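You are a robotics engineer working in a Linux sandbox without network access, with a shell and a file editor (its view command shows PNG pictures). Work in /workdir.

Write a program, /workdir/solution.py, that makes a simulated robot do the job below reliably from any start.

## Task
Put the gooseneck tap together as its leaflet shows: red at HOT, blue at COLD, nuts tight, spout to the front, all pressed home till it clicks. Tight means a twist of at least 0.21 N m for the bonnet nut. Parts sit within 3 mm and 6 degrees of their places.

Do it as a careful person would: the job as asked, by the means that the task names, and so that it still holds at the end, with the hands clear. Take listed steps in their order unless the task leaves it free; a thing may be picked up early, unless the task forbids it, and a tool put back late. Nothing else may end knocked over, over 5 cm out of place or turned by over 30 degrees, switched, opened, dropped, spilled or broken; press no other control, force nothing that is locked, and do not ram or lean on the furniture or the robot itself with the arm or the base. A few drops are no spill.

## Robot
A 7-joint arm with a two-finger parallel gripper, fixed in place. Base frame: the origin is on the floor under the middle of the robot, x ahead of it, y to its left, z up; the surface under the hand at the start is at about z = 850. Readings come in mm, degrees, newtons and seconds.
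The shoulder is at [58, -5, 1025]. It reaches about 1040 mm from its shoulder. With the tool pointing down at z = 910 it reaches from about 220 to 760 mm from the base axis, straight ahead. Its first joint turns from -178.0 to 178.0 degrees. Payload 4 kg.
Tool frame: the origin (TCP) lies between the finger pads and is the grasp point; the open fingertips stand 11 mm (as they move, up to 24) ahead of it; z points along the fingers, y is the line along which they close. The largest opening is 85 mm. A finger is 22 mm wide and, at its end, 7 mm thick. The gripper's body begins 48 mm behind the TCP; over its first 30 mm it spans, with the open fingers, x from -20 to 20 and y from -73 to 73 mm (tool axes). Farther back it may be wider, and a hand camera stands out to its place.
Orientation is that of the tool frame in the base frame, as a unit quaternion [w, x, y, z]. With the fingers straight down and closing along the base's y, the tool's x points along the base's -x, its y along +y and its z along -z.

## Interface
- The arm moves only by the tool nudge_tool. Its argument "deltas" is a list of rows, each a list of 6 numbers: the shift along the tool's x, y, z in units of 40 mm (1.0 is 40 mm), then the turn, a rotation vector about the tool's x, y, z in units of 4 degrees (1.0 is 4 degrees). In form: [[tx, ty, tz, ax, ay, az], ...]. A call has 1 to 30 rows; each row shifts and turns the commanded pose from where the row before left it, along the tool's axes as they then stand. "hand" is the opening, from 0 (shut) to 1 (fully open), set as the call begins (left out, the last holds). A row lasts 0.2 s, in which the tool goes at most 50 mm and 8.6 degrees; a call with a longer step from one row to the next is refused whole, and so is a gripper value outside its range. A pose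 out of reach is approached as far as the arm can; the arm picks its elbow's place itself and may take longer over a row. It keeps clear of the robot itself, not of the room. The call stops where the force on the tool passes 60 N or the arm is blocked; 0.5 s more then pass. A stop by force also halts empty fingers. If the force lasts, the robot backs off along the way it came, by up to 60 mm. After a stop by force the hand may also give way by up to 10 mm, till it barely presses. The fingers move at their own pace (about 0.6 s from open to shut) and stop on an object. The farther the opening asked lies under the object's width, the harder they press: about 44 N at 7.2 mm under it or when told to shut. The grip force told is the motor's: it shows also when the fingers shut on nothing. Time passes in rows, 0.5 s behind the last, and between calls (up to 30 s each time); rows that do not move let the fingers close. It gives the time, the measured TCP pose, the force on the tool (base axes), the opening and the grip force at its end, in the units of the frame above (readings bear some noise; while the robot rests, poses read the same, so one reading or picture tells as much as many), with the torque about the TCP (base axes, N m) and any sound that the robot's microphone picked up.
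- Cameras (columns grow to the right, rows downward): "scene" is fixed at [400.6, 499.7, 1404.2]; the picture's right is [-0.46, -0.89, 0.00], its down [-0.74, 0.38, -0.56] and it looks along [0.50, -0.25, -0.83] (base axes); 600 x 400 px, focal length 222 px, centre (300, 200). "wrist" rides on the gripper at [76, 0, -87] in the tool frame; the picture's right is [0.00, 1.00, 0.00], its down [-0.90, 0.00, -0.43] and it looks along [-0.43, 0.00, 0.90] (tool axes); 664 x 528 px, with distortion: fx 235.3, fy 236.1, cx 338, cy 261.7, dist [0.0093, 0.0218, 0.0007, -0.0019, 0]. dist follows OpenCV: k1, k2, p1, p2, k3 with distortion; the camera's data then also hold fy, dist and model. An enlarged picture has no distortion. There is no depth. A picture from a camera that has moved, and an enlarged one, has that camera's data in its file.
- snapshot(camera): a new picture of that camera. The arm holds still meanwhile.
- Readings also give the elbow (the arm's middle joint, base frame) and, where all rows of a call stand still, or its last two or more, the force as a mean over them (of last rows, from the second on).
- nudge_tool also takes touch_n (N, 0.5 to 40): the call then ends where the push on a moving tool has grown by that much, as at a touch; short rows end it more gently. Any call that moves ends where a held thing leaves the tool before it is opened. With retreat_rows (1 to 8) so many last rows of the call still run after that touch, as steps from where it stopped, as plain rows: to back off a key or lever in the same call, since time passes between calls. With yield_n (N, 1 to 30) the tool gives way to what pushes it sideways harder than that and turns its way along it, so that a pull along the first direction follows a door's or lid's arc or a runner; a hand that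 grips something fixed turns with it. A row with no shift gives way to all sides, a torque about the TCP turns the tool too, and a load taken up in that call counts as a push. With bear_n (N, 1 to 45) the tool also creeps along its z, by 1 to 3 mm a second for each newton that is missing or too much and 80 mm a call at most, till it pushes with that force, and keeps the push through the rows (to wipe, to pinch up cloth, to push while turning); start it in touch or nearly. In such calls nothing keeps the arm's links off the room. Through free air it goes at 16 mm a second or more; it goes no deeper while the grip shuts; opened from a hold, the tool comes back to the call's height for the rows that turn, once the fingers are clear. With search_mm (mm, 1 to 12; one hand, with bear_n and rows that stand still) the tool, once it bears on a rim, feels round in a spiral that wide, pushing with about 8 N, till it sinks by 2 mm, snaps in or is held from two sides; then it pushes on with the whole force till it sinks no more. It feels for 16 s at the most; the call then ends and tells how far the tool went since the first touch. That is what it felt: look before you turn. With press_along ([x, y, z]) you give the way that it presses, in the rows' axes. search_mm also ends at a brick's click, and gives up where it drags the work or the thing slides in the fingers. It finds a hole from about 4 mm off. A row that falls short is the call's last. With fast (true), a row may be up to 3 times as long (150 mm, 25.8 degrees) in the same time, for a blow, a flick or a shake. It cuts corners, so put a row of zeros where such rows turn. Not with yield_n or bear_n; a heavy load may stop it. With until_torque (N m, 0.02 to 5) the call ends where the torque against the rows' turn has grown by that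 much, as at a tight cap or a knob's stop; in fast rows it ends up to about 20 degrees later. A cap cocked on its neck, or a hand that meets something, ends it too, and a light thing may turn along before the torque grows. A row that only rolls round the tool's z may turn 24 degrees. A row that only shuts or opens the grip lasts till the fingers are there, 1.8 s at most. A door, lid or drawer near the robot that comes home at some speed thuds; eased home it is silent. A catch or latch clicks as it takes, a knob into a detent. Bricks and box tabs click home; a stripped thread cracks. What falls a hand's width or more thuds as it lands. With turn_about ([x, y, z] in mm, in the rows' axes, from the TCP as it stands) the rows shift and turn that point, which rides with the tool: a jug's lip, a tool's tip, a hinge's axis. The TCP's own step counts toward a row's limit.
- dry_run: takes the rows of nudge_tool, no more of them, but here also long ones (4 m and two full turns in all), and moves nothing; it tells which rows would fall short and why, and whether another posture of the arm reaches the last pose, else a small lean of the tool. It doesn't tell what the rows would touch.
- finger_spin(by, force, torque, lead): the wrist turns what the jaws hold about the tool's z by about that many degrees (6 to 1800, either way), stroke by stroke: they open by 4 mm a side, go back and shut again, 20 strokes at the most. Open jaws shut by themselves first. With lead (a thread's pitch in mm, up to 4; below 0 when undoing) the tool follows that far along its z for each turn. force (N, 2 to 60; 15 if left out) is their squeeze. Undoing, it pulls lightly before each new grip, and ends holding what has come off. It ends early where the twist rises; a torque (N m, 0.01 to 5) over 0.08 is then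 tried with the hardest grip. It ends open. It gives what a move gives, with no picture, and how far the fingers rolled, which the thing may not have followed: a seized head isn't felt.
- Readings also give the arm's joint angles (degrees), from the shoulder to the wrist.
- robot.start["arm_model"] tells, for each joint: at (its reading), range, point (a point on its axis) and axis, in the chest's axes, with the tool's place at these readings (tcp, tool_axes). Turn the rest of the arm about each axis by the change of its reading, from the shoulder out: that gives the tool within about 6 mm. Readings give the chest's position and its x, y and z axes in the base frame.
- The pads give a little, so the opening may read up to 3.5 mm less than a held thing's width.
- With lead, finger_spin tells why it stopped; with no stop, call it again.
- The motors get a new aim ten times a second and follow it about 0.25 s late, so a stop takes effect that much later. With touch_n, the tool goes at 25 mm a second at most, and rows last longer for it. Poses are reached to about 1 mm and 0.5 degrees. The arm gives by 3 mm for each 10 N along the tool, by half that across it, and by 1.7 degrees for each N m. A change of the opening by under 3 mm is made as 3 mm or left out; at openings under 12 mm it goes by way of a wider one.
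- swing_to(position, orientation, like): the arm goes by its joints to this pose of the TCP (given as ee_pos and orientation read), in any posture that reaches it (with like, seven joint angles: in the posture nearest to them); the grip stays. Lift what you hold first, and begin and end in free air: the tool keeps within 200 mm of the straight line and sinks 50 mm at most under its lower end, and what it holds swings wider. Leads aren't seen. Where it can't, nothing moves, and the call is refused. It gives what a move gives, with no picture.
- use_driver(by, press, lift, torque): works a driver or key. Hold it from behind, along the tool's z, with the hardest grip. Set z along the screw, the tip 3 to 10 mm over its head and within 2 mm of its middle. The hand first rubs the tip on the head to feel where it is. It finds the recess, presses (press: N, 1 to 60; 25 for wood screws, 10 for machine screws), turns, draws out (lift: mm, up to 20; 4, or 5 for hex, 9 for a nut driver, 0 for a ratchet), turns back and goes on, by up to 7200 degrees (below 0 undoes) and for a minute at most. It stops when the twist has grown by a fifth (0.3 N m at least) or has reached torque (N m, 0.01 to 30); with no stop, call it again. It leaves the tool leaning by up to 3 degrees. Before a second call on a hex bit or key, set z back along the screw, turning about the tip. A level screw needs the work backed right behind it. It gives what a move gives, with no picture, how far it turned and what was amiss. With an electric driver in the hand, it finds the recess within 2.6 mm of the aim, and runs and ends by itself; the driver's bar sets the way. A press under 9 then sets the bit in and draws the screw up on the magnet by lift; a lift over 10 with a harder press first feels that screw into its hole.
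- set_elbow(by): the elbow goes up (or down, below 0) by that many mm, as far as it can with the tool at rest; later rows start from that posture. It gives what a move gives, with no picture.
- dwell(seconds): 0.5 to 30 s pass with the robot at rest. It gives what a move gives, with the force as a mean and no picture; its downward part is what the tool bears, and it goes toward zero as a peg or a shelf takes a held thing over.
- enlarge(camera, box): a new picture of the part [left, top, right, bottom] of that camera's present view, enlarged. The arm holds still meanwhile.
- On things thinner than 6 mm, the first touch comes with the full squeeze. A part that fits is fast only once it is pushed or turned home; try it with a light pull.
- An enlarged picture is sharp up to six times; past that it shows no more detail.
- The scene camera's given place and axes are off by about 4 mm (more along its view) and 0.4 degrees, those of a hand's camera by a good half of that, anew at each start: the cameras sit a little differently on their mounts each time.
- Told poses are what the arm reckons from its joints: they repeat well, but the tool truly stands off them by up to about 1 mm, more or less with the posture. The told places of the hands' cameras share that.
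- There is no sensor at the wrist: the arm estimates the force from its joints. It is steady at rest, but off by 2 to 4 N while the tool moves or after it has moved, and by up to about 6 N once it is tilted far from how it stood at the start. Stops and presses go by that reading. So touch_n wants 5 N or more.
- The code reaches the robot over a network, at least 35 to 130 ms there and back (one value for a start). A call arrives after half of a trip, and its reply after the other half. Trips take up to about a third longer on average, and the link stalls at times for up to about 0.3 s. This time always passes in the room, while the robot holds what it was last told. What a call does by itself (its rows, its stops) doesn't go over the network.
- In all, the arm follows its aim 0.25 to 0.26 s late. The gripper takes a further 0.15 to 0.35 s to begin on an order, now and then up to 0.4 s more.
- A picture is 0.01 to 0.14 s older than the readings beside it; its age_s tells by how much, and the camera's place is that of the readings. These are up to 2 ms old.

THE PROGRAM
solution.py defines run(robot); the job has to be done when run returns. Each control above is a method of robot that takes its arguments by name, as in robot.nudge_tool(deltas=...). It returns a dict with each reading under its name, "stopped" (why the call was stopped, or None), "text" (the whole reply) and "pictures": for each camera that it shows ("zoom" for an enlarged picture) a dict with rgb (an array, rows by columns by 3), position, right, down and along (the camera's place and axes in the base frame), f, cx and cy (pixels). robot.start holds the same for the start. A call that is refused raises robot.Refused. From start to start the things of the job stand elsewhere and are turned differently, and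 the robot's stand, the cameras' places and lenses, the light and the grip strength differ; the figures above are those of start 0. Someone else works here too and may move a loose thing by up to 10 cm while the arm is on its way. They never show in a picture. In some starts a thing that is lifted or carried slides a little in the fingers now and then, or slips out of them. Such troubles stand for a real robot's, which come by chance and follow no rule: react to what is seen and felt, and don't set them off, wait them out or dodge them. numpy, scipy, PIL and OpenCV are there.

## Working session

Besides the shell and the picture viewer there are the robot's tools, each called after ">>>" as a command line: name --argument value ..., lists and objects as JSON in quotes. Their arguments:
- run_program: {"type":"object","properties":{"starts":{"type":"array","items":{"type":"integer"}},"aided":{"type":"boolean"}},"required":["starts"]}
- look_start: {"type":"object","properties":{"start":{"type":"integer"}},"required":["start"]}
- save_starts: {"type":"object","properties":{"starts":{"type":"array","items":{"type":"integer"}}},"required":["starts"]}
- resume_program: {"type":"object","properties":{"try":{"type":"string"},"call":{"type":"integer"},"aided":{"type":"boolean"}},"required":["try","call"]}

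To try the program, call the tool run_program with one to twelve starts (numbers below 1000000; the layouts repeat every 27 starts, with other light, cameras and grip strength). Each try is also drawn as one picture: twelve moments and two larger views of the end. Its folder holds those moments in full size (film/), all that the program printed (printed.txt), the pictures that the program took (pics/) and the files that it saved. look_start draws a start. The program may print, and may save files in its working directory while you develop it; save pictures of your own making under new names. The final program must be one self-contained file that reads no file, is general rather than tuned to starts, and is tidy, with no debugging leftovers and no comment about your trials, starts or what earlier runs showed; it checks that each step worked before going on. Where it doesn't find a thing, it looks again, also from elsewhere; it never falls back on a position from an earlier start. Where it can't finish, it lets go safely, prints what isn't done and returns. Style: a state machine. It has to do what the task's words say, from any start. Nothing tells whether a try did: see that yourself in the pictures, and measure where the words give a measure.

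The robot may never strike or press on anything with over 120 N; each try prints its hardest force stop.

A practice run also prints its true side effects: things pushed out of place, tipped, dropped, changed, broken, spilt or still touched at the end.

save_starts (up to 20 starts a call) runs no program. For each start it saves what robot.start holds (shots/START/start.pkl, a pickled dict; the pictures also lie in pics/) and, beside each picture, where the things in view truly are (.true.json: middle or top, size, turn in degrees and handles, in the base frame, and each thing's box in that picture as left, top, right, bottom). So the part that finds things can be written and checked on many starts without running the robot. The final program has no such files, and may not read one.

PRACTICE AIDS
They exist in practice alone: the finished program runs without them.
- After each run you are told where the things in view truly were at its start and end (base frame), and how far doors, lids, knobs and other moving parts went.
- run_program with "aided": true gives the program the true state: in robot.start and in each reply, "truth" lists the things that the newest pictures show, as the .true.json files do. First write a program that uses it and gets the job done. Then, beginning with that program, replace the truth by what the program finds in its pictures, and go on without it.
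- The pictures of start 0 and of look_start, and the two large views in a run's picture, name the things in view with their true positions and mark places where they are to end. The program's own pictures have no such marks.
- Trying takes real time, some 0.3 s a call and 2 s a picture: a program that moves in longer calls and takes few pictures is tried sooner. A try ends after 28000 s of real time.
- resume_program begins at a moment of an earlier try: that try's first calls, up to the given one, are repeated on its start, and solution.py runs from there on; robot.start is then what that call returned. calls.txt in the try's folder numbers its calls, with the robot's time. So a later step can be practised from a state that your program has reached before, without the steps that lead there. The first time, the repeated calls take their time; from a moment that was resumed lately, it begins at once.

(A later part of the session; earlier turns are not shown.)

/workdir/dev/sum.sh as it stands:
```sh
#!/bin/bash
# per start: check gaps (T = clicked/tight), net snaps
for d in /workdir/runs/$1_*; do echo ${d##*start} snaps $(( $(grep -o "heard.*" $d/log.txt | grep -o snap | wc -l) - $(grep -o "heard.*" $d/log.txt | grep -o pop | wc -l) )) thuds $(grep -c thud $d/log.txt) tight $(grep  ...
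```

>>> run_program --starts '[41,45,46,47,48,49,50,51,52,53,57,61]'

```text
start 41: the program ran to its end; ended at 1020 s after 424 calls; force stops 0; side effects: none; picture: runs/027_start41/film.png
truly, at the start (base frame, mm): tap body middle [508.0, 143.0, 885.0], turned 81.0 degrees; hot cartridge middle [385.0, 157.0, 881.0], turned -48.0 degrees; bell cover middle [592.0, 396.0, 877.0], turned 175.0 degrees; cold cartridge middle [396.0, 226.0, 881.0], turned 82.0 degrees; bell cover middle [562.0, 462.0, 877.0], turned 102.0 degrees; bonnet nut middle [504.0, 364.0, 862.0], turned -89.0 degrees; cross handle middle [526.0, -20.0, 863.0], turned -169.0 degrees; hot button middle [598.0, -10.0, 859.0], turned -2.0 degrees; bonnet nut middle [504.0, 409.0, 862.0], turned -90.0 degrees; cross handle middle [439.0, -55.0, 867.0], turned -40.0 degrees; cold button middle [545.0, -219.0, 862.0], turned -6.0 degrees; gooseneck spout middle [578.0, -144.0, 924.0], turned 0.0 degrees; tap parts tray middle [503.0, 439.0, 864.0], turned -89.0 degrees
truly, at the end (base frame, mm): tap body middle [508.0, 143.0, 885.0], turned 80.0 degrees; bell cover middle [500.0, 92.0, 914.0], turned -175.0 degrees; bell cover middle [517.0, 193.0, 914.0], turned 110.0 degrees; drain pull rod middle [488.0, 146.0, 931.0], turned -82.0 degrees; cross handle middle [517.0, 193.0, 952.0], turned -99.0 degrees; hot button middle [500.0, 92.0, 966.0], turned -55.0 degrees; cross handle middle [500.0, 92.0, 952.0], turned 81.0 degrees; cold button middle [517.0, 193.0, 966.0], turned -15.0 degrees; gooseneck spout middle [540.0, 137.0, 962.0], turned 80.0 degrees; gooseneck tap leaflet middle [759.0, 183.0, 983.0], turned -91.0 degrees; tap parts tray middle [503.0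, 439.0, 864.0], turned -89.0 degrees; tap trim tray middle [500.0, -160.0, 863.0], turned -90.0 degrees
truly, parts that move: saturday lid of the weekly pill box turns from 0 (shut) to 120 (open) degrees: -0 at the start, -0 to -0 on the way, -0 at the end; friday lid of the weekly pill box turns from 0 (shut) to 120 (open) degrees: -0 at the start, -0 to -0 on the way, -0 at the end; uv sanitizer lid turns from 0 (shut) to 105 (open) degrees: -0 at the start, -0 to -0 on the way, -0 at the end
The tap is put together.

start 45: the program ran to its end; ended at 1002 s after 409 calls; force stops 0; side effects: none; picture: runs/027_start45/film.png
truly, at the start (base frame, mm): tap body middle [525.0, 102.0, 885.0], turned 6.0 degrees; hot cartridge middle [497.0, 400.0, 886.0], turned 145.0 degrees; bell cover middle [648.0, 287.0, 877.0], turned -49.0 degrees; cold cartridge middle [406.0, 384.0, 881.0], turned -11.0 degrees; bell cover middle [612.0, 477.0, 877.0], turned -80.0 degrees; drain pull rod middle [511.0, 460.0, 894.0], turned -90.0 degrees; bonnet nut middle [550.0, 315.0, 862.0], turned -90.0 degrees; cross handle middle [476.0, -129.0, 867.0], turned -88.0 degrees; hot button middle [654.0, -259.0, 862.0], turned -164.0 degrees; bonnet nut middle [550.0, 385.0, 862.0], turned -90.0 degrees; cross handle middle [511.0, -250.0, 867.0], turned -85.0 degrees; cold button middle [469.0, -38.0, 857.0], turned 72.0 degrees; gooseneck spout middle [629.0, -182.0, 924.0], turned 2.0 degrees; tap parts tray middle [550.0, 390.0, 864.0], turned -90.0 degrees; gooseneck tap leaflet middle [815.0, 90.0, 983.0], turned -90.0 degrees
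truly, at the end (base frame, mm): tap body middle [526.0, 102.0, 885.0], turned 6.0 degrees; bell cover middle [475.0, 97.0, 914.0], turned -43.0 degrees; bell cover middle [576.0, 107.0, 914.0], turned -74.0 degrees; drain pull rod middle [523.0, 122.0, 931.0], turned -85.0 degrees; cross handle middle [475.0, 97.0, 952.0], turned 5.0 degrees; hot button middle [475.0, 97.0, 966.0], turned -159.0 degrees; cross handle middle [576.0, 107.0, 952.0], turned -174.0 degrees; cold button middle [576.0, 107.0, 966.0], turned 18.0 degrees; gooseneck spout middle [528.0, 70.0, 962.0], turned 5.0 degrees; tap trim tray middle [552.0, -201.0, 863.0], turned -88.0 degrees; gooseneck tap leaflet middle [815.0, 90.0, 983.0], turned -90.0 degrees
truly, parts that move: saturday lid of the weekly pill box turns from 0 (shut) to 120 (open) degrees: -0 at the start, -0 to -0 on the way, -0 at the end; friday lid of the weekly pill box turns from 0 (shut) to 120 (open) degrees: -0 at the start, -0 to -0 on the way, -0 at the end
The tap is put together.

start 46: the program did not end by itself; ended at 80 s after 32 calls; force stops 0; side effects: none; picture: runs/027_start46/film.png
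truly, at the start (base frame, mm): tap body middle [630.0, 64.0, 885.0], turned -85.0 degrees; hot cartridge middle [546.0, 234.0, 881.0], turned -134.0 degrees; bell cover middle [604.0, 459.0, 877.0], turned 91.0 degrees; cold cartridge middle [542.0, 184.0, 881.0], turned -97.0 degrees; bell cover middle [695.0, 343.0, 877.0], turned 1.0 degrees; bonnet nut middle [586.0, 303.0, 862.0], turned -101.0 degrees; cross handle middle [492.0, -118.0, 867.0], turned -28.0 degrees; hot button middle [632.0, -272.0, 862.0], turned 77.0 degrees; bonnet nut middle [603.0, 357.0, 862.0], turned 23.0 degrees; cross handle middle [571.0, -291.0, 867.0], turned 179.0 degrees; cold button middle [571.0, -106.0, 862.0], turned -22.0 degrees; gooseneck spout middle [680.0, -181.0, 924.0], turned 5.0 degrees
truly, at the end (base frame, mm): tap body middle [630.0, 64.0, 885.0], turned -85.0 degrees; hot cartridge middle [546.0, 234.0, 881.0], turned -134.0 degrees; bell cover middle [604.0, 459.0, 877.0], turned 91.0 degrees; cold cartridge middle [542.0, 184.0, 881.0], turned -97.0 degrees; bell cover middle [695.0, 343.0, 877.0], turned 1.0 degrees; bonnet nut middle [586.0, 303.0, 862.0], turned -101.0 degrees; cross handle middle [492.0, -118.0, 867.0], turned -28.0 degrees; hot button middle [632.0, -272.0, 862.0], turned 77.0 degrees; bonnet nut middle [603.0, 357.0, 862.0], turned 23.0 degrees; cross handle middle [571.0, -291.0, 867.0], turned 179.0 degrees; cold button middle [571.0, -106.0, 862.0], turned -22.0 degrees; gooseneck spout middle [680.0, -181.0, 924.0], turned 5.0 degrees; tap trim tray middle [604.0, -203.0, 863.0], turned -85.0 degrees; gooseneck tap leaflet middle [865.0, 90.0, 983.0], turned -90.0 degrees; gold ring middle [792.0, -375.0, 857.0], turned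 90.0 degrees; uv sanitizer start button middle [978.0, -255.0, 888.0], slid to -0.0 (shut 0.0, open 3.0)
truly, parts that move: saturday lid of the weekly pill box turns from 0 (shut) to 120 (open) degrees: -0 at the start, -0 to -0 on the way, -0 at the end; friday lid of the weekly pill box turns from 0 (shut) to 120 (open) degrees: -0 at the start, -0 to -0 on the way, -0 at the end; uv sanitizer start button slides from 0 (shut) to 3 (open) mm: -0 at the start, -0 to -0 on the way, -0 at the end

start 47: the program did not end by itself; ended at 78 s after 31 calls; force stops 0; side effects: none; picture: runs/027_start47/film.png
truly, at the start (base frame, mm): tap body middle [508.0, 162.0, 885.0], turned -66.0 degrees; hot cartridge middle [389.0, 325.0, 881.0], turned 146.0 degrees; bell cover middle [596.0, 493.0, 877.0], turned 3.0 degrees; cold cartridge middle [379.0, 165.0, 881.0], turned 53.0 degrees; bell cover middle [574.0, 569.0, 877.0], turned -146.0 degrees; drain pull rod middle [461.0, 560.0, 894.0], turned -90.0 degrees; bonnet nut middle [499.0, 388.0, 862.0], turned -73.0 degrees; cross handle middle [590.0, 2.0, 867.0], turned -96.0 degrees; hot button middle [489.0, -155.0, 862.0], turned -158.0 degrees; bonnet nut middle [500.0, 485.0, 862.0], turned -90.0 degrees; cross handle middle [448.0, -226.0, 867.0], turned 163.0 degrees; cold button middle [360.0, -89.0, 859.0], turned -87.0 degrees; gooseneck spout middle [581.0, -95.0, 924.0], turned 4.0 degrees; tap parts tray middle [500.0, 490.0, 864.0], turned -90.0 degrees
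truly, at the end (base frame, mm): tap body middle [508.0, 162.0, 885.0], turned -66.0 degrees; hot cartridge middle [389.0, 325.0, 881.0], turned 146.0 degrees; bell cover middle [596.0, 493.0, 877.0], turned 3.0 degrees; cold cartridge middle [379.0, 165.0, 881.0], turned 53.0 degrees; bell cover middle [574.0, 569.0, 877.0], turned -146.0 degrees; bonnet nut middle [499.0, 388.0, 862.0], turned -73.0 degrees; cross handle middle [590.0, 2.0, 867.0], turned -96.0 degrees; hot button middle [489.0, -155.0, 862.0], turned -158.0 degrees; bonnet nut middle [500.0, 485.0, 862.0], turned -90.0 degrees; cross handle middle [448.0, -226.0, 867.0], turned 163.0 degrees; cold button middle [360.0, -89.0, 859.0], turned -87.0 degrees; gooseneck spout middle [581.0, -95.0, 924.0], turned 4.0 degrees; tap trim tray middle [504.0, -116.0, 863.0], turned -86.0 degrees; gooseneck tap leaflet middle [765.0, 190.0, 983.0], turned -90.0 degrees; gold ring middle [692.0, -275.0, 857.0], turned 90.0 degrees; uv sanitizer start button middle [878.0, -155.0, 888.0], slid to -0.0 (shut 0.0, open 3.0)
truly, parts that move: saturday lid of the weekly pill box turns from 0 (shut) to 120 (open) degrees: -0 at the start, -0 to -0 on the way, -0 at the end; uv sanitizer start button slides from 0 (shut) to 3 (open) mm: -0 at the start, -0 to -0 on the way, -0 at the end

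start 48: the program ran to its end; ended at 1063 s after 428 calls; force stops 0; side effects: none; picture: runs/027_start48/film.png
truly, at the start (base frame, mm): tap body middle [438.0, 169.0, 885.0], turned 126.0 degrees; hot cartridge middle [351.0, 306.0, 881.0], turned 78.0 degrees; bell cover middle [528.0, 415.0, 877.0], turned -90.0 degrees; cold cartridge middle [309.0, 465.0, 881.0], turned -20.0 degrees; bell cover middle [543.0, 522.0, 877.0], turned -121.0 degrees; drain pull rod middle [411.0, 560.0, 894.0], turned -90.0 degrees; bonnet nut middle [431.0, 411.0, 862.0], turned 95.0 degrees; cross handle middle [397.0, -29.0, 867.0], turned -72.0 degrees; hot button middle [392.0, -232.0, 862.0], turned -148.0 degrees; bonnet nut middle [450.0, 485.0, 862.0], turned -90.0 degrees; cross handle middle [413.0, -171.0, 867.0], turned 13.0 degrees; cold button middle [390.0, -103.0, 862.0], turned 106.0 degrees; gooseneck spout middle [533.0, -108.0, 924.0], turned -2.0 degrees; tap parts tray middle [450.0, 490.0, 864.0], turned -90.0 degrees
truly, at the end (base frame, mm): tap body middle [438.0, 169.0, 885.0], turned 126.0 degrees; bell cover middle [469.0, 128.0, 914.0], turned -36.0 degrees; bell cover middle [409.0, 211.0, 914.0], turned -102.0 degrees; drain pull rod middle [422.0, 157.0, 931.0], turned -90.0 degrees; cross handle middle [468.0, 128.0, 952.0], turned -54.0 degrees; hot button middle [468.0, 128.0, 966.0], turned -148.0 degrees; cross handle middle [409.0, 211.0, 952.0], turned 125.0 degrees; cold button middle [408.0, 211.0, 966.0], turned 70.0 degrees; gooseneck spout middle [464.0, 188.0, 962.0], turned 125.0 degrees; gooseneck tap leaflet middle [715.0, 190.0, 983.0], turned -90.0 degrees; tap parts tray middle [450.0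, 490.0, 864.0], turned -90.0 degrees; nail lamp middle [900.0, 185.0, 903.0], turned -90.0 degrees; tap trim tray middle [454.0, -120.0, 863.0], turned -92.0 degrees
truly, parts that move: saturday lid of the weekly pill box turns from 0 (shut) to 120 (open) degrees: -0 at the start, -0 to -0 on the way, -0 at the end; friday lid of the weekly pill box turns from 0 (shut) to 120 (open) degrees: -0 at the start, -0 to -0 on the way, -0 at the end
!! SETBACK INSERT cold cartridge the arm was stopped on its way
!! SETBACK PICK bell cover the bell cover has slipped out
The tap is put together.

start 49: the program did not end by itself; ended at 78 s after 32 calls; force stops 0; side effects: none; picture: runs/027_start49/film.png
truly, at the start (base frame, mm): tap body middle [504.0, 100.0, 885.0], turned 81.0 degrees; hot cartridge middle [387.0, 342.0, 886.0], turned 134.0 degrees; bell cover middle [518.0, 378.0, 877.0], turned 159.0 degrees; cold cartridge middle [365.0, 176.0, 881.0], turned 81.0 degrees; bell cover middle [408.0, 493.0, 877.0], turned -100.0 degrees; drain pull rod middle [461.0, 460.0, 894.0], turned -90.0 degrees; bonnet nut middle [500.0, 315.0, 862.0], turned -90.0 degrees; cross handle middle [448.0, -311.0, 867.0], turned 13.0 degrees; hot button middle [523.0, -254.0, 862.0], turned 56.0 degrees; bonnet nut middle [509.0, 437.0, 862.0], turned 91.0 degrees; cross handle middle [397.0, -207.0, 867.0], turned 13.0 degrees; cold button middle [619.0, -60.0, 859.0], turned -3.0 degrees; gooseneck spout middle [578.0, -194.0, 924.0], turned 0.0 degrees; tap parts tray middle [500.0, 390.0, 864.0], turned -90.0 degrees
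truly, at the end (base frame, mm): tap body middle [504.0, 100.0, 885.0], turned 81.0 degrees; hot cartridge middle [387.0, 342.0, 886.0], turned 134.0 degrees; bell cover middle [518.0, 378.0, 877.0], turned 159.0 degrees; cold cartridge middle [365.0, 176.0, 881.0], turned 81.0 degrees; bell cover middle [408.0, 493.0, 877.0], turned -100.0 degrees; bonnet nut middle [500.0, 315.0, 862.0], turned -90.0 degrees; cross handle middle [448.0, -311.0, 867.0], turned 13.0 degrees; hot button middle [523.0, -254.0, 862.0], turned 56.0 degrees; cross handle middle [397.0, -207.0, 867.0], turned 13.0 degrees; cold button middle [619.0, -60.0, 859.0], turned -3.0 degrees; gooseneck spout middle [578.0, -194.0, 924.0], turned 0.0 degrees; tap trim tray middle [500.0, -210.0, 863.0], turned -90.0 degrees; gooseneck tap leaflet middle [765.0, 90.0, 983.0], turned -90.0 degrees
truly, parts that move: saturday lid of the weekly pill box turns from 0 (shut) to 120 (open) degrees: -0 at the start, -0 to -0 on the way, -0 at the end; friday lid of the weekly pill box turns from 0 (shut) to 120 (open) degrees: -0 at the start, -0 to -0 on the way, -0 at the end

start 50: the program ran to its end; ended at 1132 s after 450 calls; force stops 0; side effects: none; picture: runs/027_start50/film.png
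truly, at the start (base frame, mm): tap body middle [541.0, 119.0, 885.0], turned -23.0 degrees; hot cartridge middle [378.0, 273.0, 881.0], turned -64.0 degrees; bell cover middle [609.0, 424.0, 877.0], turned 22.0 degrees; cold cartridge middle [409.0, 355.0, 886.0], turned 26.0 degrees; bell cover middle [599.0, 518.0, 877.0], turned 142.0 degrees; drain pull rod middle [471.0, 511.0, 894.0], turned -86.0 degrees; bonnet nut middle [503.0, 365.0, 862.0], turned 57.0 degrees; cross handle middle [434.0, -20.0, 863.0], turned -117.0 degrees; hot button middle [571.0, -246.0, 862.0], turned -103.0 degrees; bonnet nut middle [508.0, 478.0, 862.0], turned 7.0 degrees; cross handle middle [399.0, -198.0, 867.0], turned 13.0 degrees; cold button middle [593.0, -154.0, 862.0], turned 149.0 degrees; gooseneck spout middle [578.0, -144.0, 924.0], turned 0.0 degrees
truly, at the end (base frame, mm): tap body middle [542.0, 120.0, 885.0], turned -23.0 degrees; bell cover middle [495.0, 140.0, 914.0], turned 5.0 degrees; bell cover middle [589.0, 99.0, 914.0], turned 80.0 degrees; drain pull rod middle [551.0, 140.0, 931.0], turned -77.0 degrees; cross handle middle [495.0, 140.0, 952.0], turned -113.0 degrees; hot button middle [495.0, 139.0, 966.0], turned -73.0 degrees; cross handle middle [589.0, 100.0, 952.0], turned -23.0 degrees; cold button middle [589.0, 100.0, 966.0], turned 123.0 degrees; gooseneck spout middle [529.0, 90.0, 962.0], turned -24.0 degrees; gooseneck tap leaflet middle [765.0, 140.0, 983.0], turned -90.0 degrees; tap trim tray middle [500.0, -160.0, 863.0], turned -90.0 degrees
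truly, parts that move: saturday lid of the weekly pill box turns from 0 (shut) to 120 (open) degrees: -0 at the start, -0 to -0 on the way, -0 at the end; friday lid of the weekly pill box turns from 0 (shut) to 120 (open) degrees: -0 at the start, -0 to -0 on the way, -0 at the end
The tap is put together.

start 51: the program ran to its end; ended at 928 s after 372 calls; force stops 0; side effects: none; picture: runs/027_start51/film.png
truly, at the start (base frame, mm): tap body middle [503.0, 181.0, 885.0], turned 72.0 degrees; hot cartridge middle [375.0, 244.0, 881.0], turned -174.0 degrees; bell cover middle [354.0, 521.0, 877.0], turned 107.0 degrees; cold cartridge middle [414.0, 435.0, 886.0], turned -12.0 degrees; bell cover middle [543.0, 362.0, 877.0], turned -64.0 degrees; drain pull rod middle [411.0, 510.0, 894.0], turned -90.0 degrees; bonnet nut middle [450.0, 365.0, 862.0], turned -90.0 degrees; cross handle middle [455.0, -97.0, 867.0], turned 180.0 degrees; hot button middle [412.0, -259.0, 862.0], turned 11.0 degrees; bonnet nut middle [469.0, 493.0, 862.0], turned -96.0 degrees; cross handle middle [338.0, -49.0, 867.0], turned -174.0 degrees; cold button middle [464.0, -205.0, 862.0], turned 172.0 degrees; gooseneck spout middle [528.0, -144.0, 924.0], turned 0.0 degrees
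truly, at the end (base frame, mm): tap body middle [503.0, 181.0, 885.0], turned 72.0 degrees; bell cover middle [488.0, 133.0, 914.0], turned 142.0 degrees; bell cover middle [519.0, 230.0, 914.0], turned -65.0 degrees; drain pull rod middle [483.0, 187.0, 931.0], turned -89.0 degrees; cross handle middle [519.0, 230.0, 952.0], turned -108.0 degrees; hot button middle [488.0, 133.0, 966.0], turned -25.0 degrees; cross handle middle [488.0, 133.0, 952.0], turned -18.0 degrees; cold button middle [519.0, 230.0, 966.0], turned 154.0 degrees; gooseneck spout middle [534.0, 171.0, 962.0], turned 72.0 degrees; gooseneck tap leaflet middle [701.0, 101.0, 983.0], turned -89.0 degrees; tap parts tray middle [450.0, 440.0, 864.0], turned -90.0 degrees
truly, parts that move: uv sanitizer lid turns from 0 (shut) to 105 (open) degrees: -0 at the start, -0 to -0 on the way, -0 at the end; saturday lid of the weekly pill box turns from 0 (shut) to 120 (open) degrees: -0 at the start, -0 to -0 on the way, -0 at the end
The tap is put together.

start 52: the program ran to its end; ended at 1061 s after 423 calls; force stops 0; side effects: none; picture: runs/027_start52/film.png
truly, at the start (base frame, mm): tap body middle [488.0, 131.0, 885.0], turned -169.0 degrees; hot cartridge middle [356.0, 109.0, 881.0], turned 139.0 degrees; bell cover middle [525.0, 243.0, 877.0], turned -169.0 degrees; cold cartridge middle [341.0, 327.0, 886.0], turned -31.0 degrees; bell cover middle [548.0, 425.0, 877.0], turned -37.0 degrees; drain pull rod middle [409.0, 411.0, 894.0], turned -90.0 degrees; bonnet nut middle [450.0, 265.0, 862.0], turned -90.0 degrees; cross handle middle [381.0, -120.0, 867.0], turned -41.0 degrees; hot button middle [490.0, -317.0, 862.0], turned -11.0 degrees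; bonnet nut middle [458.0, 390.0, 862.0], turned 147.0 degrees; cross handle middle [394.0, -277.0, 867.0], turned -179.0 degrees; cold button middle [485.0, -237.0, 862.0], turned -129.0 degrees; gooseneck spout middle [529.0, -240.0, 924.0], turned -9.0 degrees; tap parts tray middle [450.0, 340.0, 864.0], turned -90.0 degrees; gooseneck tap leaflet middle [715.0, 40.0, 983.0], turned -90.0 degrees
truly, at the end (base frame, mm): tap body middle [488.0, 131.0, 885.0], turned -169.0 degrees; bell cover middle [539.0, 142.0, 914.0], turned 167.0 degrees; bell cover middle [439.0, 122.0, 914.0], turned -26.0 degrees; drain pull rod middle [492.0, 111.0, 931.0], turned -97.0 degrees; cross handle middle [538.0, 141.0, 952.0], turned -79.0 degrees; hot button middle [538.0, 141.0, 966.0], turned 54.0 degrees; cross handle middle [438.0, 121.0, 952.0], turned 101.0 degrees; cold button middle [438.0, 121.0, 966.0], turned -82.0 degrees; gooseneck spout middle [482.0, 163.0, 962.0], turned -170.0 degrees; gooseneck tap leaflet middle [715.0, 40.0, 983.0], turned -90.0 degrees; tap parts tray middle [450.0, 340.0, 864.0], turned -90.0 degrees; tap trim tray middle [450.0, -243.0, 863.0], turned -99.0 degrees
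truly, parts that move: saturday lid of the weekly pill box turns from 0 (shut) to 120 (open) degrees: -0 at the start, -0 to -0 on the way, -0 at the end; friday lid of the weekly pill box turns from 0 (shut) to 120 (open) degrees: -0 at the start, -0 to -0 on the way, -0 at the end
!! SETBACK INSERT bonnet nut the arm was stopped on its way
The tap is put together.

start 53: the program ran to its end; ended at 1868 s after 669 calls; force stops 0; side effects: none; picture: runs/027_start53/film.png
truly, at the start (base frame, mm): tap body middle [541.0, 128.0, 885.0], turned 178.0 degrees; hot cartridge middle [508.0, 315.0, 881.0], turned -159.0 degrees; bell cover middle [656.0, 566.0, 877.0], turned 34.0 degrees; cold cartridge middle [466.0, 269.0, 881.0], turned 93.0 degrees; bell cover middle [579.0, 557.0, 877.0], turned 95.0 degrees; drain pull rod middle [532.0, 564.0, 894.0], turned -93.0 degrees; bonnet nut middle [563.0, 417.0, 862.0], turned -93.0 degrees; cross handle middle [600.0, -9.0, 867.0], turned -40.0 degrees; hot button middle [407.0, -145.0, 859.0], turned -91.0 degrees; bonnet nut middle [567.0, 487.0, 862.0], turned -93.0 degrees; cross handle middle [536.0, -181.0, 867.0], turned -166.0 degrees; cold button middle [557.0, -116.0, 863.0], turned 38.0 degrees; gooseneck spout middle [630.0, -111.0, 924.0], turned -3.0 degrees; tap trim tray middle [551.0, -122.0, 863.0], turned -93.0 degrees
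truly, at the end (base frame, mm): tap body middle [540.0, 128.0, 885.0], turned 178.0 degrees; bell cover middle [490.0, 130.0, 914.0], turned -23.0 degrees; bell cover middle [591.0, 127.0, 914.0], turned -76.0 degrees; drain pull rod middle [539.0, 108.0, 931.0], turned -92.0 degrees; cross handle middle [489.0, 130.0, 952.0], turned -2.0 degrees; hot button middle [591.0, 127.0, 966.0], turned 69.0 degrees; cross handle middle [591.0, 127.0, 952.0], turned -92.0 degrees; cold button middle [489.0, 130.0, 966.0], turned -1.0 degrees; gooseneck spout middle [541.0, 161.0, 962.0], turned 178.0 degrees; gooseneck tap leaflet middle [815.0, 190.0, 983.0], turned -90.0 degrees; tap parts tray middle [567.0, 492.0, 864.0], turned -93.0 degrees
truly, parts that move: saturday lid of the weekly pill box turns from 0 (shut) to 120 (open) degrees: -0 at the start, -0 to -0 on the way, -0 at the end; friday lid of the weekly pill box turns from 0 (shut) to 120 (open) degrees: -0 at the start, -0 to -0 on the way, -0 at the end; uv sanitizer start button slides from 0 (shut) to 3 (open) mm: -0 at the start, -0 to -0 on the way, -0 at the end
!! SETBACK PICK bell cover the bell cover has slipped out
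!! SETBACK PICK bell cover the bell cover is not where it was
!! SETBACK PICK spout the spout is not where it was
!! SETBACK PICK spout the spout is not where it was
!! SETBACK INSERT cross handle the part is not to be seen in the hand
The tap is put together.

start 57: the program ran to its end; ended at 925 s after 383 calls; force stops 0; side effects: none; picture: runs/027_start57/film.png
truly, at the start (base frame, mm): tap body middle [536.0, 119.0, 885.0], turned 10.0 degrees; hot cartridge middle [523.0, 391.0, 886.0], turned 162.0 degrees; bell cover middle [661.0, 332.0, 877.0], turned -148.0 degrees; cold cartridge middle [430.0, 326.0, 881.0], turned 82.0 degrees; bell cover middle [609.0, 511.0, 877.0], turned -88.0 degrees; drain pull rod middle [530.0, 507.0, 894.0], turned -91.0 degrees; bonnet nut middle [566.0, 361.0, 862.0], turned -91.0 degrees; cross handle middle [528.0, -264.0, 867.0], turned -164.0 degrees; hot button middle [462.0, -256.0, 862.0], turned 0.0 degrees; bonnet nut middle [585.0, 433.0, 862.0], turned -19.0 degrees; cross handle middle [546.0, -53.0, 867.0], turned 52.0 degrees; cold button middle [427.0, -165.0, 866.0], turned -82.0 degrees; gooseneck spout middle [630.0, -153.0, 924.0], turned -3.0 degrees; tap trim tray middle [551.0, -165.0, 863.0], turned -93.0 degrees
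truly, at the end (base frame, mm): tap body middle [536.0, 119.0, 885.0], turned 9.0 degrees; bell cover middle [485.0, 111.0, 914.0], turned -157.0 degrees; bell cover middle [586.0, 127.0, 914.0], turned -96.0 degrees; drain pull rod middle [532.0, 141.0, 931.0], turned -99.0 degrees; cross handle middle [586.0, 127.0, 952.0], turned -81.0 degrees; hot button middle [485.0, 111.0, 966.0], turned -45.0 degrees; cross handle middle [485.0, 111.0, 952.0], turned 9.0 degrees; cold button middle [586.0, 127.0, 966.0], turned -20.0 degrees; gooseneck spout middle [540.0, 87.0, 962.0], turned 8.0 degrees; gooseneck tap leaflet middle [813.0, 141.0, 983.0], turned -90.0 degrees; tap parts tray middle [567.0, 436.0, 864.0], turned -91.0 degrees
truly, parts that move: saturday lid of the weekly pill box turns from 0 (shut) to 120 (open) degrees: -0 at the start, -0 to -0 on the way, -0 at the end; friday lid of the weekly pill box turns from 0 (shut) to 120 (open) degrees: -0 at the start, -0 to -0 on the way, -0 at the end
The tap is put together.

start 61: the program ran to its end; ended at 1151 s after 475 calls; force stops 0; side effects: none; picture: runs/027_start61/film.png
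truly, at the start (base frame, mm): tap body middle [408.0, 13.0, 885.0], turned 173.0 degrees; hot cartridge middle [342.0, 324.0, 886.0], turned 123.0 degrees; bell cover middle [514.0, 306.0, 877.0], turned 45.0 degrees; cold cartridge middle [342.0, 227.0, 881.0], turned 102.0 degrees; bell cover middle [474.0, 471.0, 877.0], turned -93.0 degrees; drain pull rod middle [411.0, 460.0, 894.0], turned -90.0 degrees; bonnet nut middle [450.0, 315.0, 862.0], turned -90.0 degrees; cross handle middle [352.0, -171.0, 867.0], turned 87.0 degrees; hot button middle [595.0, -275.0, 859.0], turned -88.0 degrees; bonnet nut middle [431.0, 410.0, 862.0], turned -169.0 degrees; cross handle middle [468.0, -305.0, 867.0], turned -38.0 degrees; cold button middle [337.0, -35.0, 857.0], turned -152.0 degrees; gooseneck spout middle [528.0, -194.0, 924.0], turned 0.0 degrees; tap parts tray middle [450.0, 390.0, 864.0], turned -90.0 degrees; gooseneck tap leaflet middle [709.0, 17.0, 983.0], turned -90.0 degrees; tap trim tray middle [450.0, -210.0, 863.0], turned -90.0 degrees
truly, at the end (base frame, mm): tap body middle [408.0, 13.0, 885.0], turned 173.0 degrees; bell cover middle [459.0, 6.0, 914.0], turned 55.0 degrees; bell cover middle [358.0, 20.0, 914.0], turned -101.0 degrees; drain pull rod middle [405.0, -7.0, 931.0], turned -98.0 degrees; cross handle middle [459.0, 7.0, 952.0], turned 82.0 degrees; hot button middle [459.0, 7.0, 966.0], turned -171.0 degrees; cross handle middle [358.0, 20.0, 952.0], turned -97.0 degrees; cold button middle [358.0, 20.0, 966.0], turned 10.0 degrees; gooseneck spout middle [413.0, 45.0, 962.0], turned 172.0 degrees; tap parts tray middle [450.0, 390.0, 864.0], turned -90.0 degrees; gooseneck tap leaflet middle [709.0, 17.0, 983.0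], turned -90.0 degrees
truly, parts that move: saturday lid of the weekly pill box turns from 0 (shut) to 120 (open) degrees: -0 at the start, -0 to -0 on the way, -0 at the end; friday lid of the weekly pill box turns from 0 (shut) to 120 (open) degrees: -0 at the start, -0 to -0 on the way, -0 at the end
The tap is put together.
```

```bash
cd /workdir; dev/sum.sh 027
```

```text
41 snaps 5 thuds 0 tight 0.53 0.54 gaps 0.3 -0.3 0.6 -0.3 0.0 -0.6 0.3 -0.2T 0.4T 1.5 0.4T 0.0T -0.1T
45 snaps 5 thuds 0 tight 0.5 0.47 gaps -0.2 -0.3 -0.2 -0.3 -0.1 -0.2 0.2 0.1T 0.1T 0.0T 0.3T -0.1T
46 snaps 0 thuds 0 tight gaps
47 snaps 0 thuds 0 tight gaps
48 snaps 5 thuds 1 tight 0.67 0.53 gaps 0.9 0.6 0.9 0.5 0.2 -0.4 1.1 0.2T 0.9T 0.5T 1.8 0.2T 0.1T
49 snaps 0 thuds 0 tight gaps
50 snaps 5 thuds 0 tight 0.57 0.54 gaps -0.2 0.2 -0.4 -0.2 -0.2 -0.5 0.3 0.0T 1.3 -0.2T 1.3 -0.T 0.3T 1.8 -0.0T
51 snaps 5 thuds 0 tight 0.75 0.52 gaps -0.1 0.5 0.3 0.1 -0.1 -0.3 0.5 -0.0T 0.1T 0.6T 0.0T 0.4T
52 snaps 5 thuds 1 tight 0.58 0.67 gaps -0.1 -0.2 -0.2 -0.3 -0. -0.4 0.1 -0.0T 1.5 0.2T 0.1T 1.5 0.4T 0.2T
53 snaps 5 thuds 1 tight 0.49 0.51 gaps -0.2 0.1 -0.5 4.2 0.0 -0.4 -0.0 0.0 -5.2 -4.2 -4.9 -0.0T -0.0T 0.4 1.4 0.0T 0.2T 1. 0.2T
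57 snaps 5 thuds 0 tight 0.64 0.49 gaps 0.0 0.3 -0.2 4.8 -0.2 -0.1 0.3 0.5 0.3T 0.T 0.7T 0.1T 0.2T
61 snaps 5 thuds 0 tight 0.55 0.49 gaps 0.2 0.0 0.2 -0.9 -0. -0.2 0.3 -0.2T 1.6 1.0T 0.0T 0.8T 0.0T
```

```bash
cd /workdir; ls runs | tail -15; for s in 46 47 49; do echo == $s; ls runs/027_start$s; tail -15 runs/027_start$s/log.txt | cut -c1-220; tail -5 runs/027_start$s/printed.txt | cut -c1-220; tail -4 runs/027_start$s/calls.txt | cut -c1-200; done; free -m
```

```text
025_start43
025_start44
026_start37
027_start41
027_start45
027_start46
027_start47
027_start48
027_start49
027_start50
027_start51
027_start52
027_start53
027_start57
027_start61
== 46
calls.txt
film
film.png
log.txt
pics
printed.txt
solution.py
views.pkl
[28 219s] . picture [630. 67. 905.] 75 from [555. 130. 1175.]
[29 221s] . nudge_ {deltas: 11} p=[650.8 82.3 1053.8] yaw=-90 tilt=24.8 F=[-2.2 -0.3 0.] M=[0.07 -0.3 0.22] w=85.1/0.0 q=[13 50 -23 35 41 107 68] 
[30 223s] . picture [630. 67. 905.] 75 from [651. 187. 1100.]
[31 226s] . nudge_ {deltas: 14} p=[646.1 -55.8 1087.7] yaw=-30 tilt=0.0 F=[-0.2 0.1 -0.9] M=[0.06 0.03 0.12] w=85.1/0.0 q=[-18 47 -45 37 32 104 142] 
[32 227s] . picture [630. 67. 905.] 75 from [580. -19. 1175.]
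[32 232s] calibrated [0.87 3.77 1.8] [-0.06 -0.2 -0.16] [629.59 63.04 850.02] -84.98296787632464 [769.11 92.58 854.52]
[32 370s] find parts tray [(0.85, ([599., 389., 864.]), 0), (0.48, ([600., 389., 864.]), 0), (0.43, ([603., -204., 864.]), 0)]
[32 512s] find trim tray [(0.69, ([603., -204., 863.]), 0), (0.41, ([603., -204., 863.]), 0), (0.33, ([592., 387., 863.]), 0)]
[32 544s] find spout [(0.71, ([679., -182., 923.]), 2), (0.71, ([679., -182., 923.]), 2)]
[32 546s] find pull rod [(0.49, ([562., 459., 894.]), 0)]
[32 611s] find bell cover [(0.72, ([604., 458., 876.]), 2), (0.71, ([694., 342., 877.]), 0), (0.23, ([587., 302., 879.]), 0)]
[32 637s] find cold cartridge [(0.51, ([542., 183., 882.]), 0), (0.33, ([570., -107., 885.]), 0), (0.17, ([540., 188., 881.]), 0)]
[32 662s] find hot cartridge [(0.32, ([545., 233., 882.]), 0), (0.3, ([630., -272., 883.]), 8), (0.11, ([543., 240., 881.]), 0)]
[32 748s] find cross handle [(0.62, ([492., -119., 868.]), 0), (0.44, ([570., -292., 867.]), 0), (0.24, ([629., -270., 865.]), 0)]
[32 812s] find bonnet nut [(0.87, ([585., 302., 863.]), 0), (0.87, ([602., 356., 862.]), 0), (0.52, ([599., 356., 862.]), 0)]
29 76.3 s nudge_tool
30 76.4 s enlarge
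31 79.9 s nudge_tool
32 80.0 s enlarge
== 47
calls.txt
film
film.png
log.txt
pics
printed.txt
solution.py
views.pkl
[24 199s] . nudge_ {deltas: 14} p=[454.4 -6. 1039.3] yaw=-150 tilt=24.9 F=[-0.5 0.6 -0.4] M=[-0.17 0. -0.08] w=85.2/0.1 q=[0 0 15 114 -22 50 56] 
[25 200s] . picture [509. 160. 905.] 75 from [482. 10. 1150.]
[26 203s] . nudge_ {deltas: 11} p=[422.4 139.4 1035.1] yaw=-110 tilt=0.1 F=[-0.7 0.2 -1.4] M=[0.05 -0.19 -0.04] w=85.2/0.1 q=[20 12 -1 95 0 73 49] 
[27 204s] . picture [509. 160. 905.] 75 from [449. 210. 1122.]
[28 206s] . nudge_ {deltas: 11} p=[579.2 257.8 1066.1] yaw=-70 tilt=25.1 F=[1.4 -0.8 0.1] M=[0.1 0.23 0.08] w=85.2/0.0 q=[38 45 -3 42 26 102 74] 
[29 207s] . picture [509. 160. 905.] 75 from [543. 357. 1113.]
[30 210s] . nudge_ {deltas: 11} p=[525.1 37.3 1089.1] yaw=-30 tilt=0.2 F=[-1.2 0.9 -0.1] M=[-0.09 -0.2 -0.1] w=85.2/0.0 q=[-6 22 -17 72 6 87 140] 
[31 211s] . picture [509. 160. 905.] 75 from [460. 75. 1176.]
[31 217s] calibrated [-0.32 -2.42 -1.6] [-0.24 -0.19 0.06] [507.46 161.77 850.11] -65.99826640619384 [669.27 188.73 853.31]
[31 350s] find parts tray [(0.83, ([499., 490., 864.]), 0), (0.5, ([499., 492., 864.]), 0), (0.46, ([504., -116., 864.]), 0)]
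[31 490s] find trim tray [(0.68, ([504., -116., 863.]), 0), (0.44, ([504., -116., 863.]), 0), (0.36, ([499., 487., 863.]), 0)]
[31 533s] find spout [(0.59, ([581., -95., 923.]), 2), (0.59, ([581., -95., 923.]), 2)]
[31 534s] find pull rod [(0.56, ([462., 561., 894.]), 0)]
[31 587s] find bell cover [(0.77, ([573., 569., 878.]), 0), (0.7, ([595., 493., 877.]), 3), (0.33, ([588., 578., 878.]), 0)]
[31 604s] find cold cartridge [(0.52, ([378., 165., 882.]), 0), (-0.06, ([357., -88., 880.]), 0)]
28 74.3 s nudge_tool
29 74.5 s enlarge
30 77.3 s nudge_tool
31 77.5 s enlarge
== 49
calls.txt
film
film.png
log.txt
pics
printed.txt
solution.py
views.pkl
[26 159s] . picture [502. 102. 905.] 75 from [484. 5. 1176.]
[27 162s] . nudge_ {deltas: 14} p=[415.1 80.7 1035.1] yaw=-110 tilt=0.4 F=[0.7 0. 0.7] M=[-0.06 0.04 0.05] w=85.1/0.1 q=[28 9 18 99 -3 73 60] 
[28 163s] . picture [502. 102. 905.] 75 from [442. 152. 1122.]
[29 165s] . nudge_ {deltas: 8} p=[561.9 102.9 1054.2] yaw=-90 tilt=25.1 F=[-0.6 1. -1.6] M=[-0.26 -0.01 0.21] w=85.1/0.1 q=[33 35 16 62 15 92 71] 
[30 166s] . picture [502. 102. 905.] 75 from [562. 209. 1101.]
[31 168s] . nudge_ {deltas: 14} p=[518.2 -21.2 1089.4] yaw=-30 tilt=0.0 F=[0.1 0.1 -0.4] M=[-0.07 0.06 0.04] w=85.1/0.1 q=[0 20 5 74 -2 86 154] 
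[32 169s] . picture [502. 102. 905.] 75 from [452. 17. 1176.]
[32 176s] calibrated [1.96 2.7 -5.78] [0.17 -0.05 0.1] [503.53 99.53 849.71] 80.39370720050181 [665.9 88.77 848.13]
[32 248s] find parts tray [(0.83, ([499., 390., 864.]), 0), (0.48, ([499., 390., 864.]), 0), (0.47, ([500., -210., 864.]), 0)]
[32 384s] find trim tray [(0.73, ([500., -210., 863.]), 0), (0.44, ([500., -210., 863.]), 0), (0.32, ([495., -213., 863.]), 0)]
[32 421s] find spout [(0.76, ([578., -194., 923.]), 2), (0.75, ([578., -194., 923.]), 2)]
[32 422s] find pull rod [(0.68, ([462., 459., 894.]), 2)]
[32 481s] find bell cover [(0.73, ([407., 493., 875.]), 0), (0.68, ([517., 377., 877.]), 0), (0.46, ([405., 495., 880.]), 0)]
[32 533s] find cold cartridge [(0.58, ([365., 176., 881.]), 0), (0.27, ([617., -59., 880.]), 0), (0.22, ([616., -54., 880.]), 0)]
[32 556s] find hot cartridge [(0.56, ([386., 342., 886.]), 0), (0.35, ([522., -253., 885.]), 3), (0.12, ([381., 338., 884.]), 2)]
29 74.1 s nudge_tool
30 74.2 s enlarge
31 77.7 s nudge_tool
32 77.7 s enlarge
               total        used        free      shared  buff/cache   available
Mem:            3984         357        3516          13         338        3627
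Swap:              0           0           0
```

```bash
cd /workdir; wc -l src/*.py; cat src/g_finder.py
```

```text
   254 src/a_geometry.py
   216 src/b_models.py
   234 src/c_vision.py
   151 src/d_arm.py
   182 src/e_bench.py
   119 src/f_eye.py
   177 src/g_finder.py
   170 src/h_planner.py
   432 src/j_job.py
  1935 total


# ---------------------------------------------------------------------------------------------
# Finding things
# ---------------------------------------------------------------------------------------------

def best_of(*fits):
    """Each fit is a score and a pose."""
    return max(fits, key=lambda fit: fit[0])


class Finder:
    SURE = 0.5      # the least score of a fit that no look-alike reaches
    FOUND = 0.3     # of one that is believed
    LIKELY = 0.2    # and of one in a poor view, or of one that is expected
    GRAINS = (150, 6, 3), (90, 4, 6), (50, 3, 10), (27, 2.5, 10), (0, 2.2, 20)    # a radius, and the steps to search by

    def __init__(self, bench, body):
        self.bench, self.body = bench, body

    def screens(self, part):
        return [(t.shape, t.pose) for t in self.bench.standing(part)]

    def vacant(self, part, pose):
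        """Whether no other thing stands there or just over it, nor a known look-alike."""
        points = pose @ part.shape.surface
        upper = points[:, 2] > (points[:, 2].min() + points[:, 2].max()) / 2
        over = points[:, None] + np.outer(range(0, 40, 4), UP)
        covered = self.bench.obstacles(part).tree.query(over, distance_upper_bound=3)[0].min(1) < 3
        known = any(norm(pose @ part.shape.middle - decoy) < 8 for decoy in part.decoys)
        return covered.mean() < 0.55 and covered[upper].mean() < 0.3 and not known

    def score(self, part, pose, views):
        others = self.screens(part)
        return quality(part.shape, pose, views, others) * min(1, paint_share(part.shape, pose, views, others))

    def fit(self, part, guess, views, radius, turns=(0,)):
        """The best pose near the guess, as (score, pose). The part is taken to lean only where that fits better."""
        shape, middle, others = part.shape, guess @ part.shape.middle, self.screens(part)
        views = [v for v in views if v.inside(v.project(middle), 8)]
        views = sorted(views, key=lambda v: norm(v.camera.p - middle))[:4]
        guesses = [guess.turned(rot(UP * turn), middle) for turn in turns]
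        start = search(shape, guesses, views, radius, max(1, radius / 8), others)[0][1]
        lean = min((start.tilt - rest.tilt for rest in part.kind.rests), key=abs)
        flat = start.turned(rot(unit(np.cross(UP, start.axis)) * -lean), start @ shape.middle)
        if not part.kind.holds:
            trials = [(Pose(np.r_[flat.p[:2], self.bench.table], flat.R), (5, 5, 0.1, 0.02, 0.02, 10), 0)]
        elif part.kind.holder and start.tilt < 20:
            trials = [(start, (5, 5, 1, 2, 2, 10), 0)]
        else:
            trials = [(flat, (5, 5, 3, 0.1, 0.1, 10), 0), (start, (5, 5, 3, 6, 6, 10), 0.04)]
        fits = []
        for pose, spread, handicap in trials:
            pose = refine(shape, pose, views, spread, others, (2, 1.5, 1, 0.6, 0.4))
            if part.kind.holds and self.bench.outside(pose @ shape.middle) > 20:
                handicap += 0.18    # for there, unknown things may look like it
            fits.append((self.score(part, pose, views) - handicap, pose))
        return best_of(*fits)

    def in_holder(self, part, views):
        """The likeliest poses of the part in its holder; none if it has no holder that is known."""
        holder = self.bench.holder(part)
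        guesses = [holder @ pose for pose in part.kind.headings(Pose(), 6) if holder]
        return [pose for _, pose in search(part.shape, guesses, views, 10, 1.5, self.screens(part), keep=2)]

    def candidates(self, part, views, centre, half):
        """Where the part may be within a rectangle, as (score, pose), the likeliest first."""
        kind, starts, found = part.kind, self.in_holder(part, views), []
        step, turn = next((step, turn) for least, step, turn in self.GRAINS if part.shape.radius > least)
        if not (starts and part.upright):
            guesses = [pose for rest in part.rests for pose in kind.headings(rest, turn)]
            raised = [] if part.upright else [(self.body, 95, 45, 28), (self.body, 78, 26, 40)]
            places = self.bench.floor(centre, half, step, *raised)
            far = self.bench.outside(places) > 20    # where other things stand, which must not crowd the part out
            for zone, count in ((places[~far], 14 if kind.holds else 4), (places[far], 4)):
                poses = itertools.islice(scan(kind.sketch or part.shape, guesses, views, zone, step), 6 * count)
                starts += itertools.islice((pose for pose in poses if self.vacant(part, pose)), count)
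        for start in starts:
            round_ = not kind.period and abs(start.axis[2]) > 0.99
            turns = np.array((0,) if round_ else (-turn / 2, 0, turn / 2))
            found += [self.fit(part, start, views, max(3, step), turns + alike) for alike in kind.likenesses]
        return sorted((f for f in found if self.vacant(part, f[1])), key=lambda f: -f[0])

    def find(self, parts, views, centre, half):
        """Gives parts of one kind the likeliest poses within a rectangle; tells whether there were enough."""
        found = self.candidates(parts[0], views, centre, half)
        note("find", parts[0].kind.name, [(round(s, 2), (p @ parts[0].shape.middle).round(), round(p.tilt)) for s, p in found[:3]])  #dev
        least = self.SURE if parts[0].kind.sketch else self.LIKELY
        for part in parts:
            part.pose = next((pose for score, pose in found if score > least and self.vacant(part, pose)), None)
        return parts[-1].pose is not None

    def confirm(self, part, views):
        """Fits the part where it is thought to be, in close views; tells whether it is there."""
        kind = part.kind
        score, pose = self.fit(part, part.pose, views, 8, (-8, -4, 0, 4, 8) if kind.period else (0,))
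        if kind.holds and not (part.stowed and score > self.FOUND):
            if score < 0.55 or kind.shape.radius < 15:
                rivals = self.candidates(part, views, pose @ part.shape.middle, [max(16, kind.shape.radius + 5)] * 2)
                score, pose = best_of((score, pose), *rivals)
            if 0.12 < score < 0.45:
                leaning = self.askew(part, pose, views, -3, 9)
                score, pose = best_of((score, pose), (leaning[0] - 0.12, leaning[1]))
            if kind in (HOT_CARTRIDGE, COLD_CARTRIDGE):
                rolled = [pose @ spun(roll) for roll in np.arange(0, 180, 7.5)]
                score, pose = self.fit(part, search(part.shape, rolled, views, 0.5, 0.5, self.screens(part))[0][1], views, 1)
        note("confirm", kind.name, round(score, 2), (pose @ part.shape.middle).round(1), round(pose.yaw, 1), round(pose.tilt, 1), true_place(kind.name, pose @ part.shape.middle))  #dev
        if score > self.FOUND:
            part.pose = pose
        return score > self.FOUND

    def still_there(self, part, view):
        """Corrects the part's pose by one close picture, unless other things hide it; tells whether it has stayed."""
        shape, others = part.shape, self.screens(part)
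        if len(view.visible_edges(shape, part.pose, others)[0]) < 0.4 * len(view.visible_edges(shape, part.pose)[0]):
            return True
        near = search(shape, [part.pose], [view], 6, 0.75, others)[0][1]
        spread = 0.3, 0.3, 0.05, 0.02, 0.02, 30 / shape.radius
        pose = refine(shape, near, [view], spread, others, (1, 0.6, 0.4), part.pose)
        note("still", part.kind.name, round(self.score(part, pose, [view]), 2), near.p - part.pose.p, pose.p - part.pose.p, round(pose.yaw - part.pose.yaw, 2))  #dev
        if self.score(part, pose, [view]) < self.LIKELY or norm(near.p - part.pose.p) > 3:
            return False
        part.pose = pose
        return True

    def find_leaflet(self, views):
        guesses = [spun(yaw, (700, 120, TABLE_HEIGHT)) for yaw in range(-12, 13, 4)]
        pose = search(LEAFLET, guesses, views, 260, 5)[0][1]
        return refine(LEAFLET, pose, views, (20, 20, 1, 0.3, 0.3, 3), reaches=(8, 5, 3))

    def in_hand(self, view):
        """Fits the held part between the fingers; gives its score. The part is taken to have slid,
        or even to have swung, only where that fits clearly better."""
        bench, tool = self.bench, self.bench.arm.tool
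        shape, others, expected = bench.held.shape, self.screens(bench.held), tool @ bench.grasp
        shifts, pivot = disc(10, 1)[:, [0, 2, 1]] @ tool.R.T, expected @ bench.hold.centre
        swings = itertools.product((0, -3, 3, -6, 6), (0, -5, 5, -10, 10, -16, 16), (0,))
        guesses = [expected.turned(rot(tool.R @ swing), pivot) for swing in swings]
        scores = np.array([match(shape, guess, [view], shifts, 0.5, others, 150) for guess in guesses])
        scores -= 0.004 * norm(shifts)
        swing, shift = np.unravel_index(scores.argmax(), scores.shape)
        trials = [(expected, (0.3, 0.1, 0.3, 0.1, 0.2, 1), 0),
                  (expected.shifted(shifts[scores[0].argmax()]), (2, 0.1, 4, 0.1, 0.3, 4), 0.07),
                  (guesses[swing].shifted(shifts[shift]), (2, 0.6, 4, 3, 8, 5), 0.15)]
        fits = []
        for pose, spread, handicap in trials:
            pose = refine(shape, pose, [view], spread, others, (1, 0.6, 0.4), expected, tool.R)
            fits.append((quality(shape, pose, [view], others) - handicap, pose))
        note("in hand", [(round(s, 2), (tool.R.T @ (p.p - expected.p)).round(1), (tool.R.T @ rotvec(p.R @ expected.R.T)).round(1)) for s, p in fits])  #dev
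        score, pose = best_of(*fits)
        bench.grasp = tool.inverse() @ pose
        return score

    def in_seat(self, part, seat, views):
        """Fits the part in its seat, at any height at which it may have stuck; gives (score, pose)."""
        kind, others, top = part.kind, self.screens(part), part.shape.surface[:, 2].max()
        shifts = np.vstack([disc(kind.play, 1) + UP * rise for rise in range(-1, kind.entry + 3)])
        guesses = [seat @ pose for pose in kind.headings(Pose(), 6 if kind.period < 360 else 360)]
        scores = np.array([match(part.shape, guess, views, shifts, 0.5, others, 200) for guess in guesses])
        turn, best = np.unravel_index(scores.argmax(), scores.shape)
        x, y, rise = shifts[best]
        pose = guesses[turn].shifted(UP * rise).turned(rotation_onto(UP, np.array([x, y, top])))
        pose = refine(part.shape, pose, views, (0.5, 0.5, 3, 1, 1, 5), others)
        return self.score(part, pose, views), pose

    def askew(self, part, near, views, lowest, highest):
        """Fits the part as it may lean on something, between these heights over a pose; gives (score, pose)."""
        kind, others, found = part.kind, self.screens(part), []
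        shifts = np.vstack([disc(9, 1.5) + UP * rise for rise in np.arange(lowest, highest, 1.5)])
        leans = [np.eye(3)] + [rot(level(side) * tilt) for tilt in (6, 12, 19, 26) for side in range(0, 360, 45)]
        for lean, turned in itertools.product(leans, kind.headings(Pose(), 12 if kind.period < 360 else 30)):
            guess = (near @ turned).turned(lean, near @ turned @ part.shape.middle)
            scores = match(part.shape, guess, views, shifts, 0.8, others, 60)
            found.append((scores.max(), guess.shifted(shifts[scores.argmax()])))
        poses = [refine(part.shape, pose, views, (3, 3, 3, 6, 6, 6), others, (2, 1.5, 1, 0.6, 0.4))
                 for _, pose in sorted(found, key=lambda f: -f[0])[:5]]
        return best_of(*((self.score(part, pose, views), pose) for pose in poses))
```

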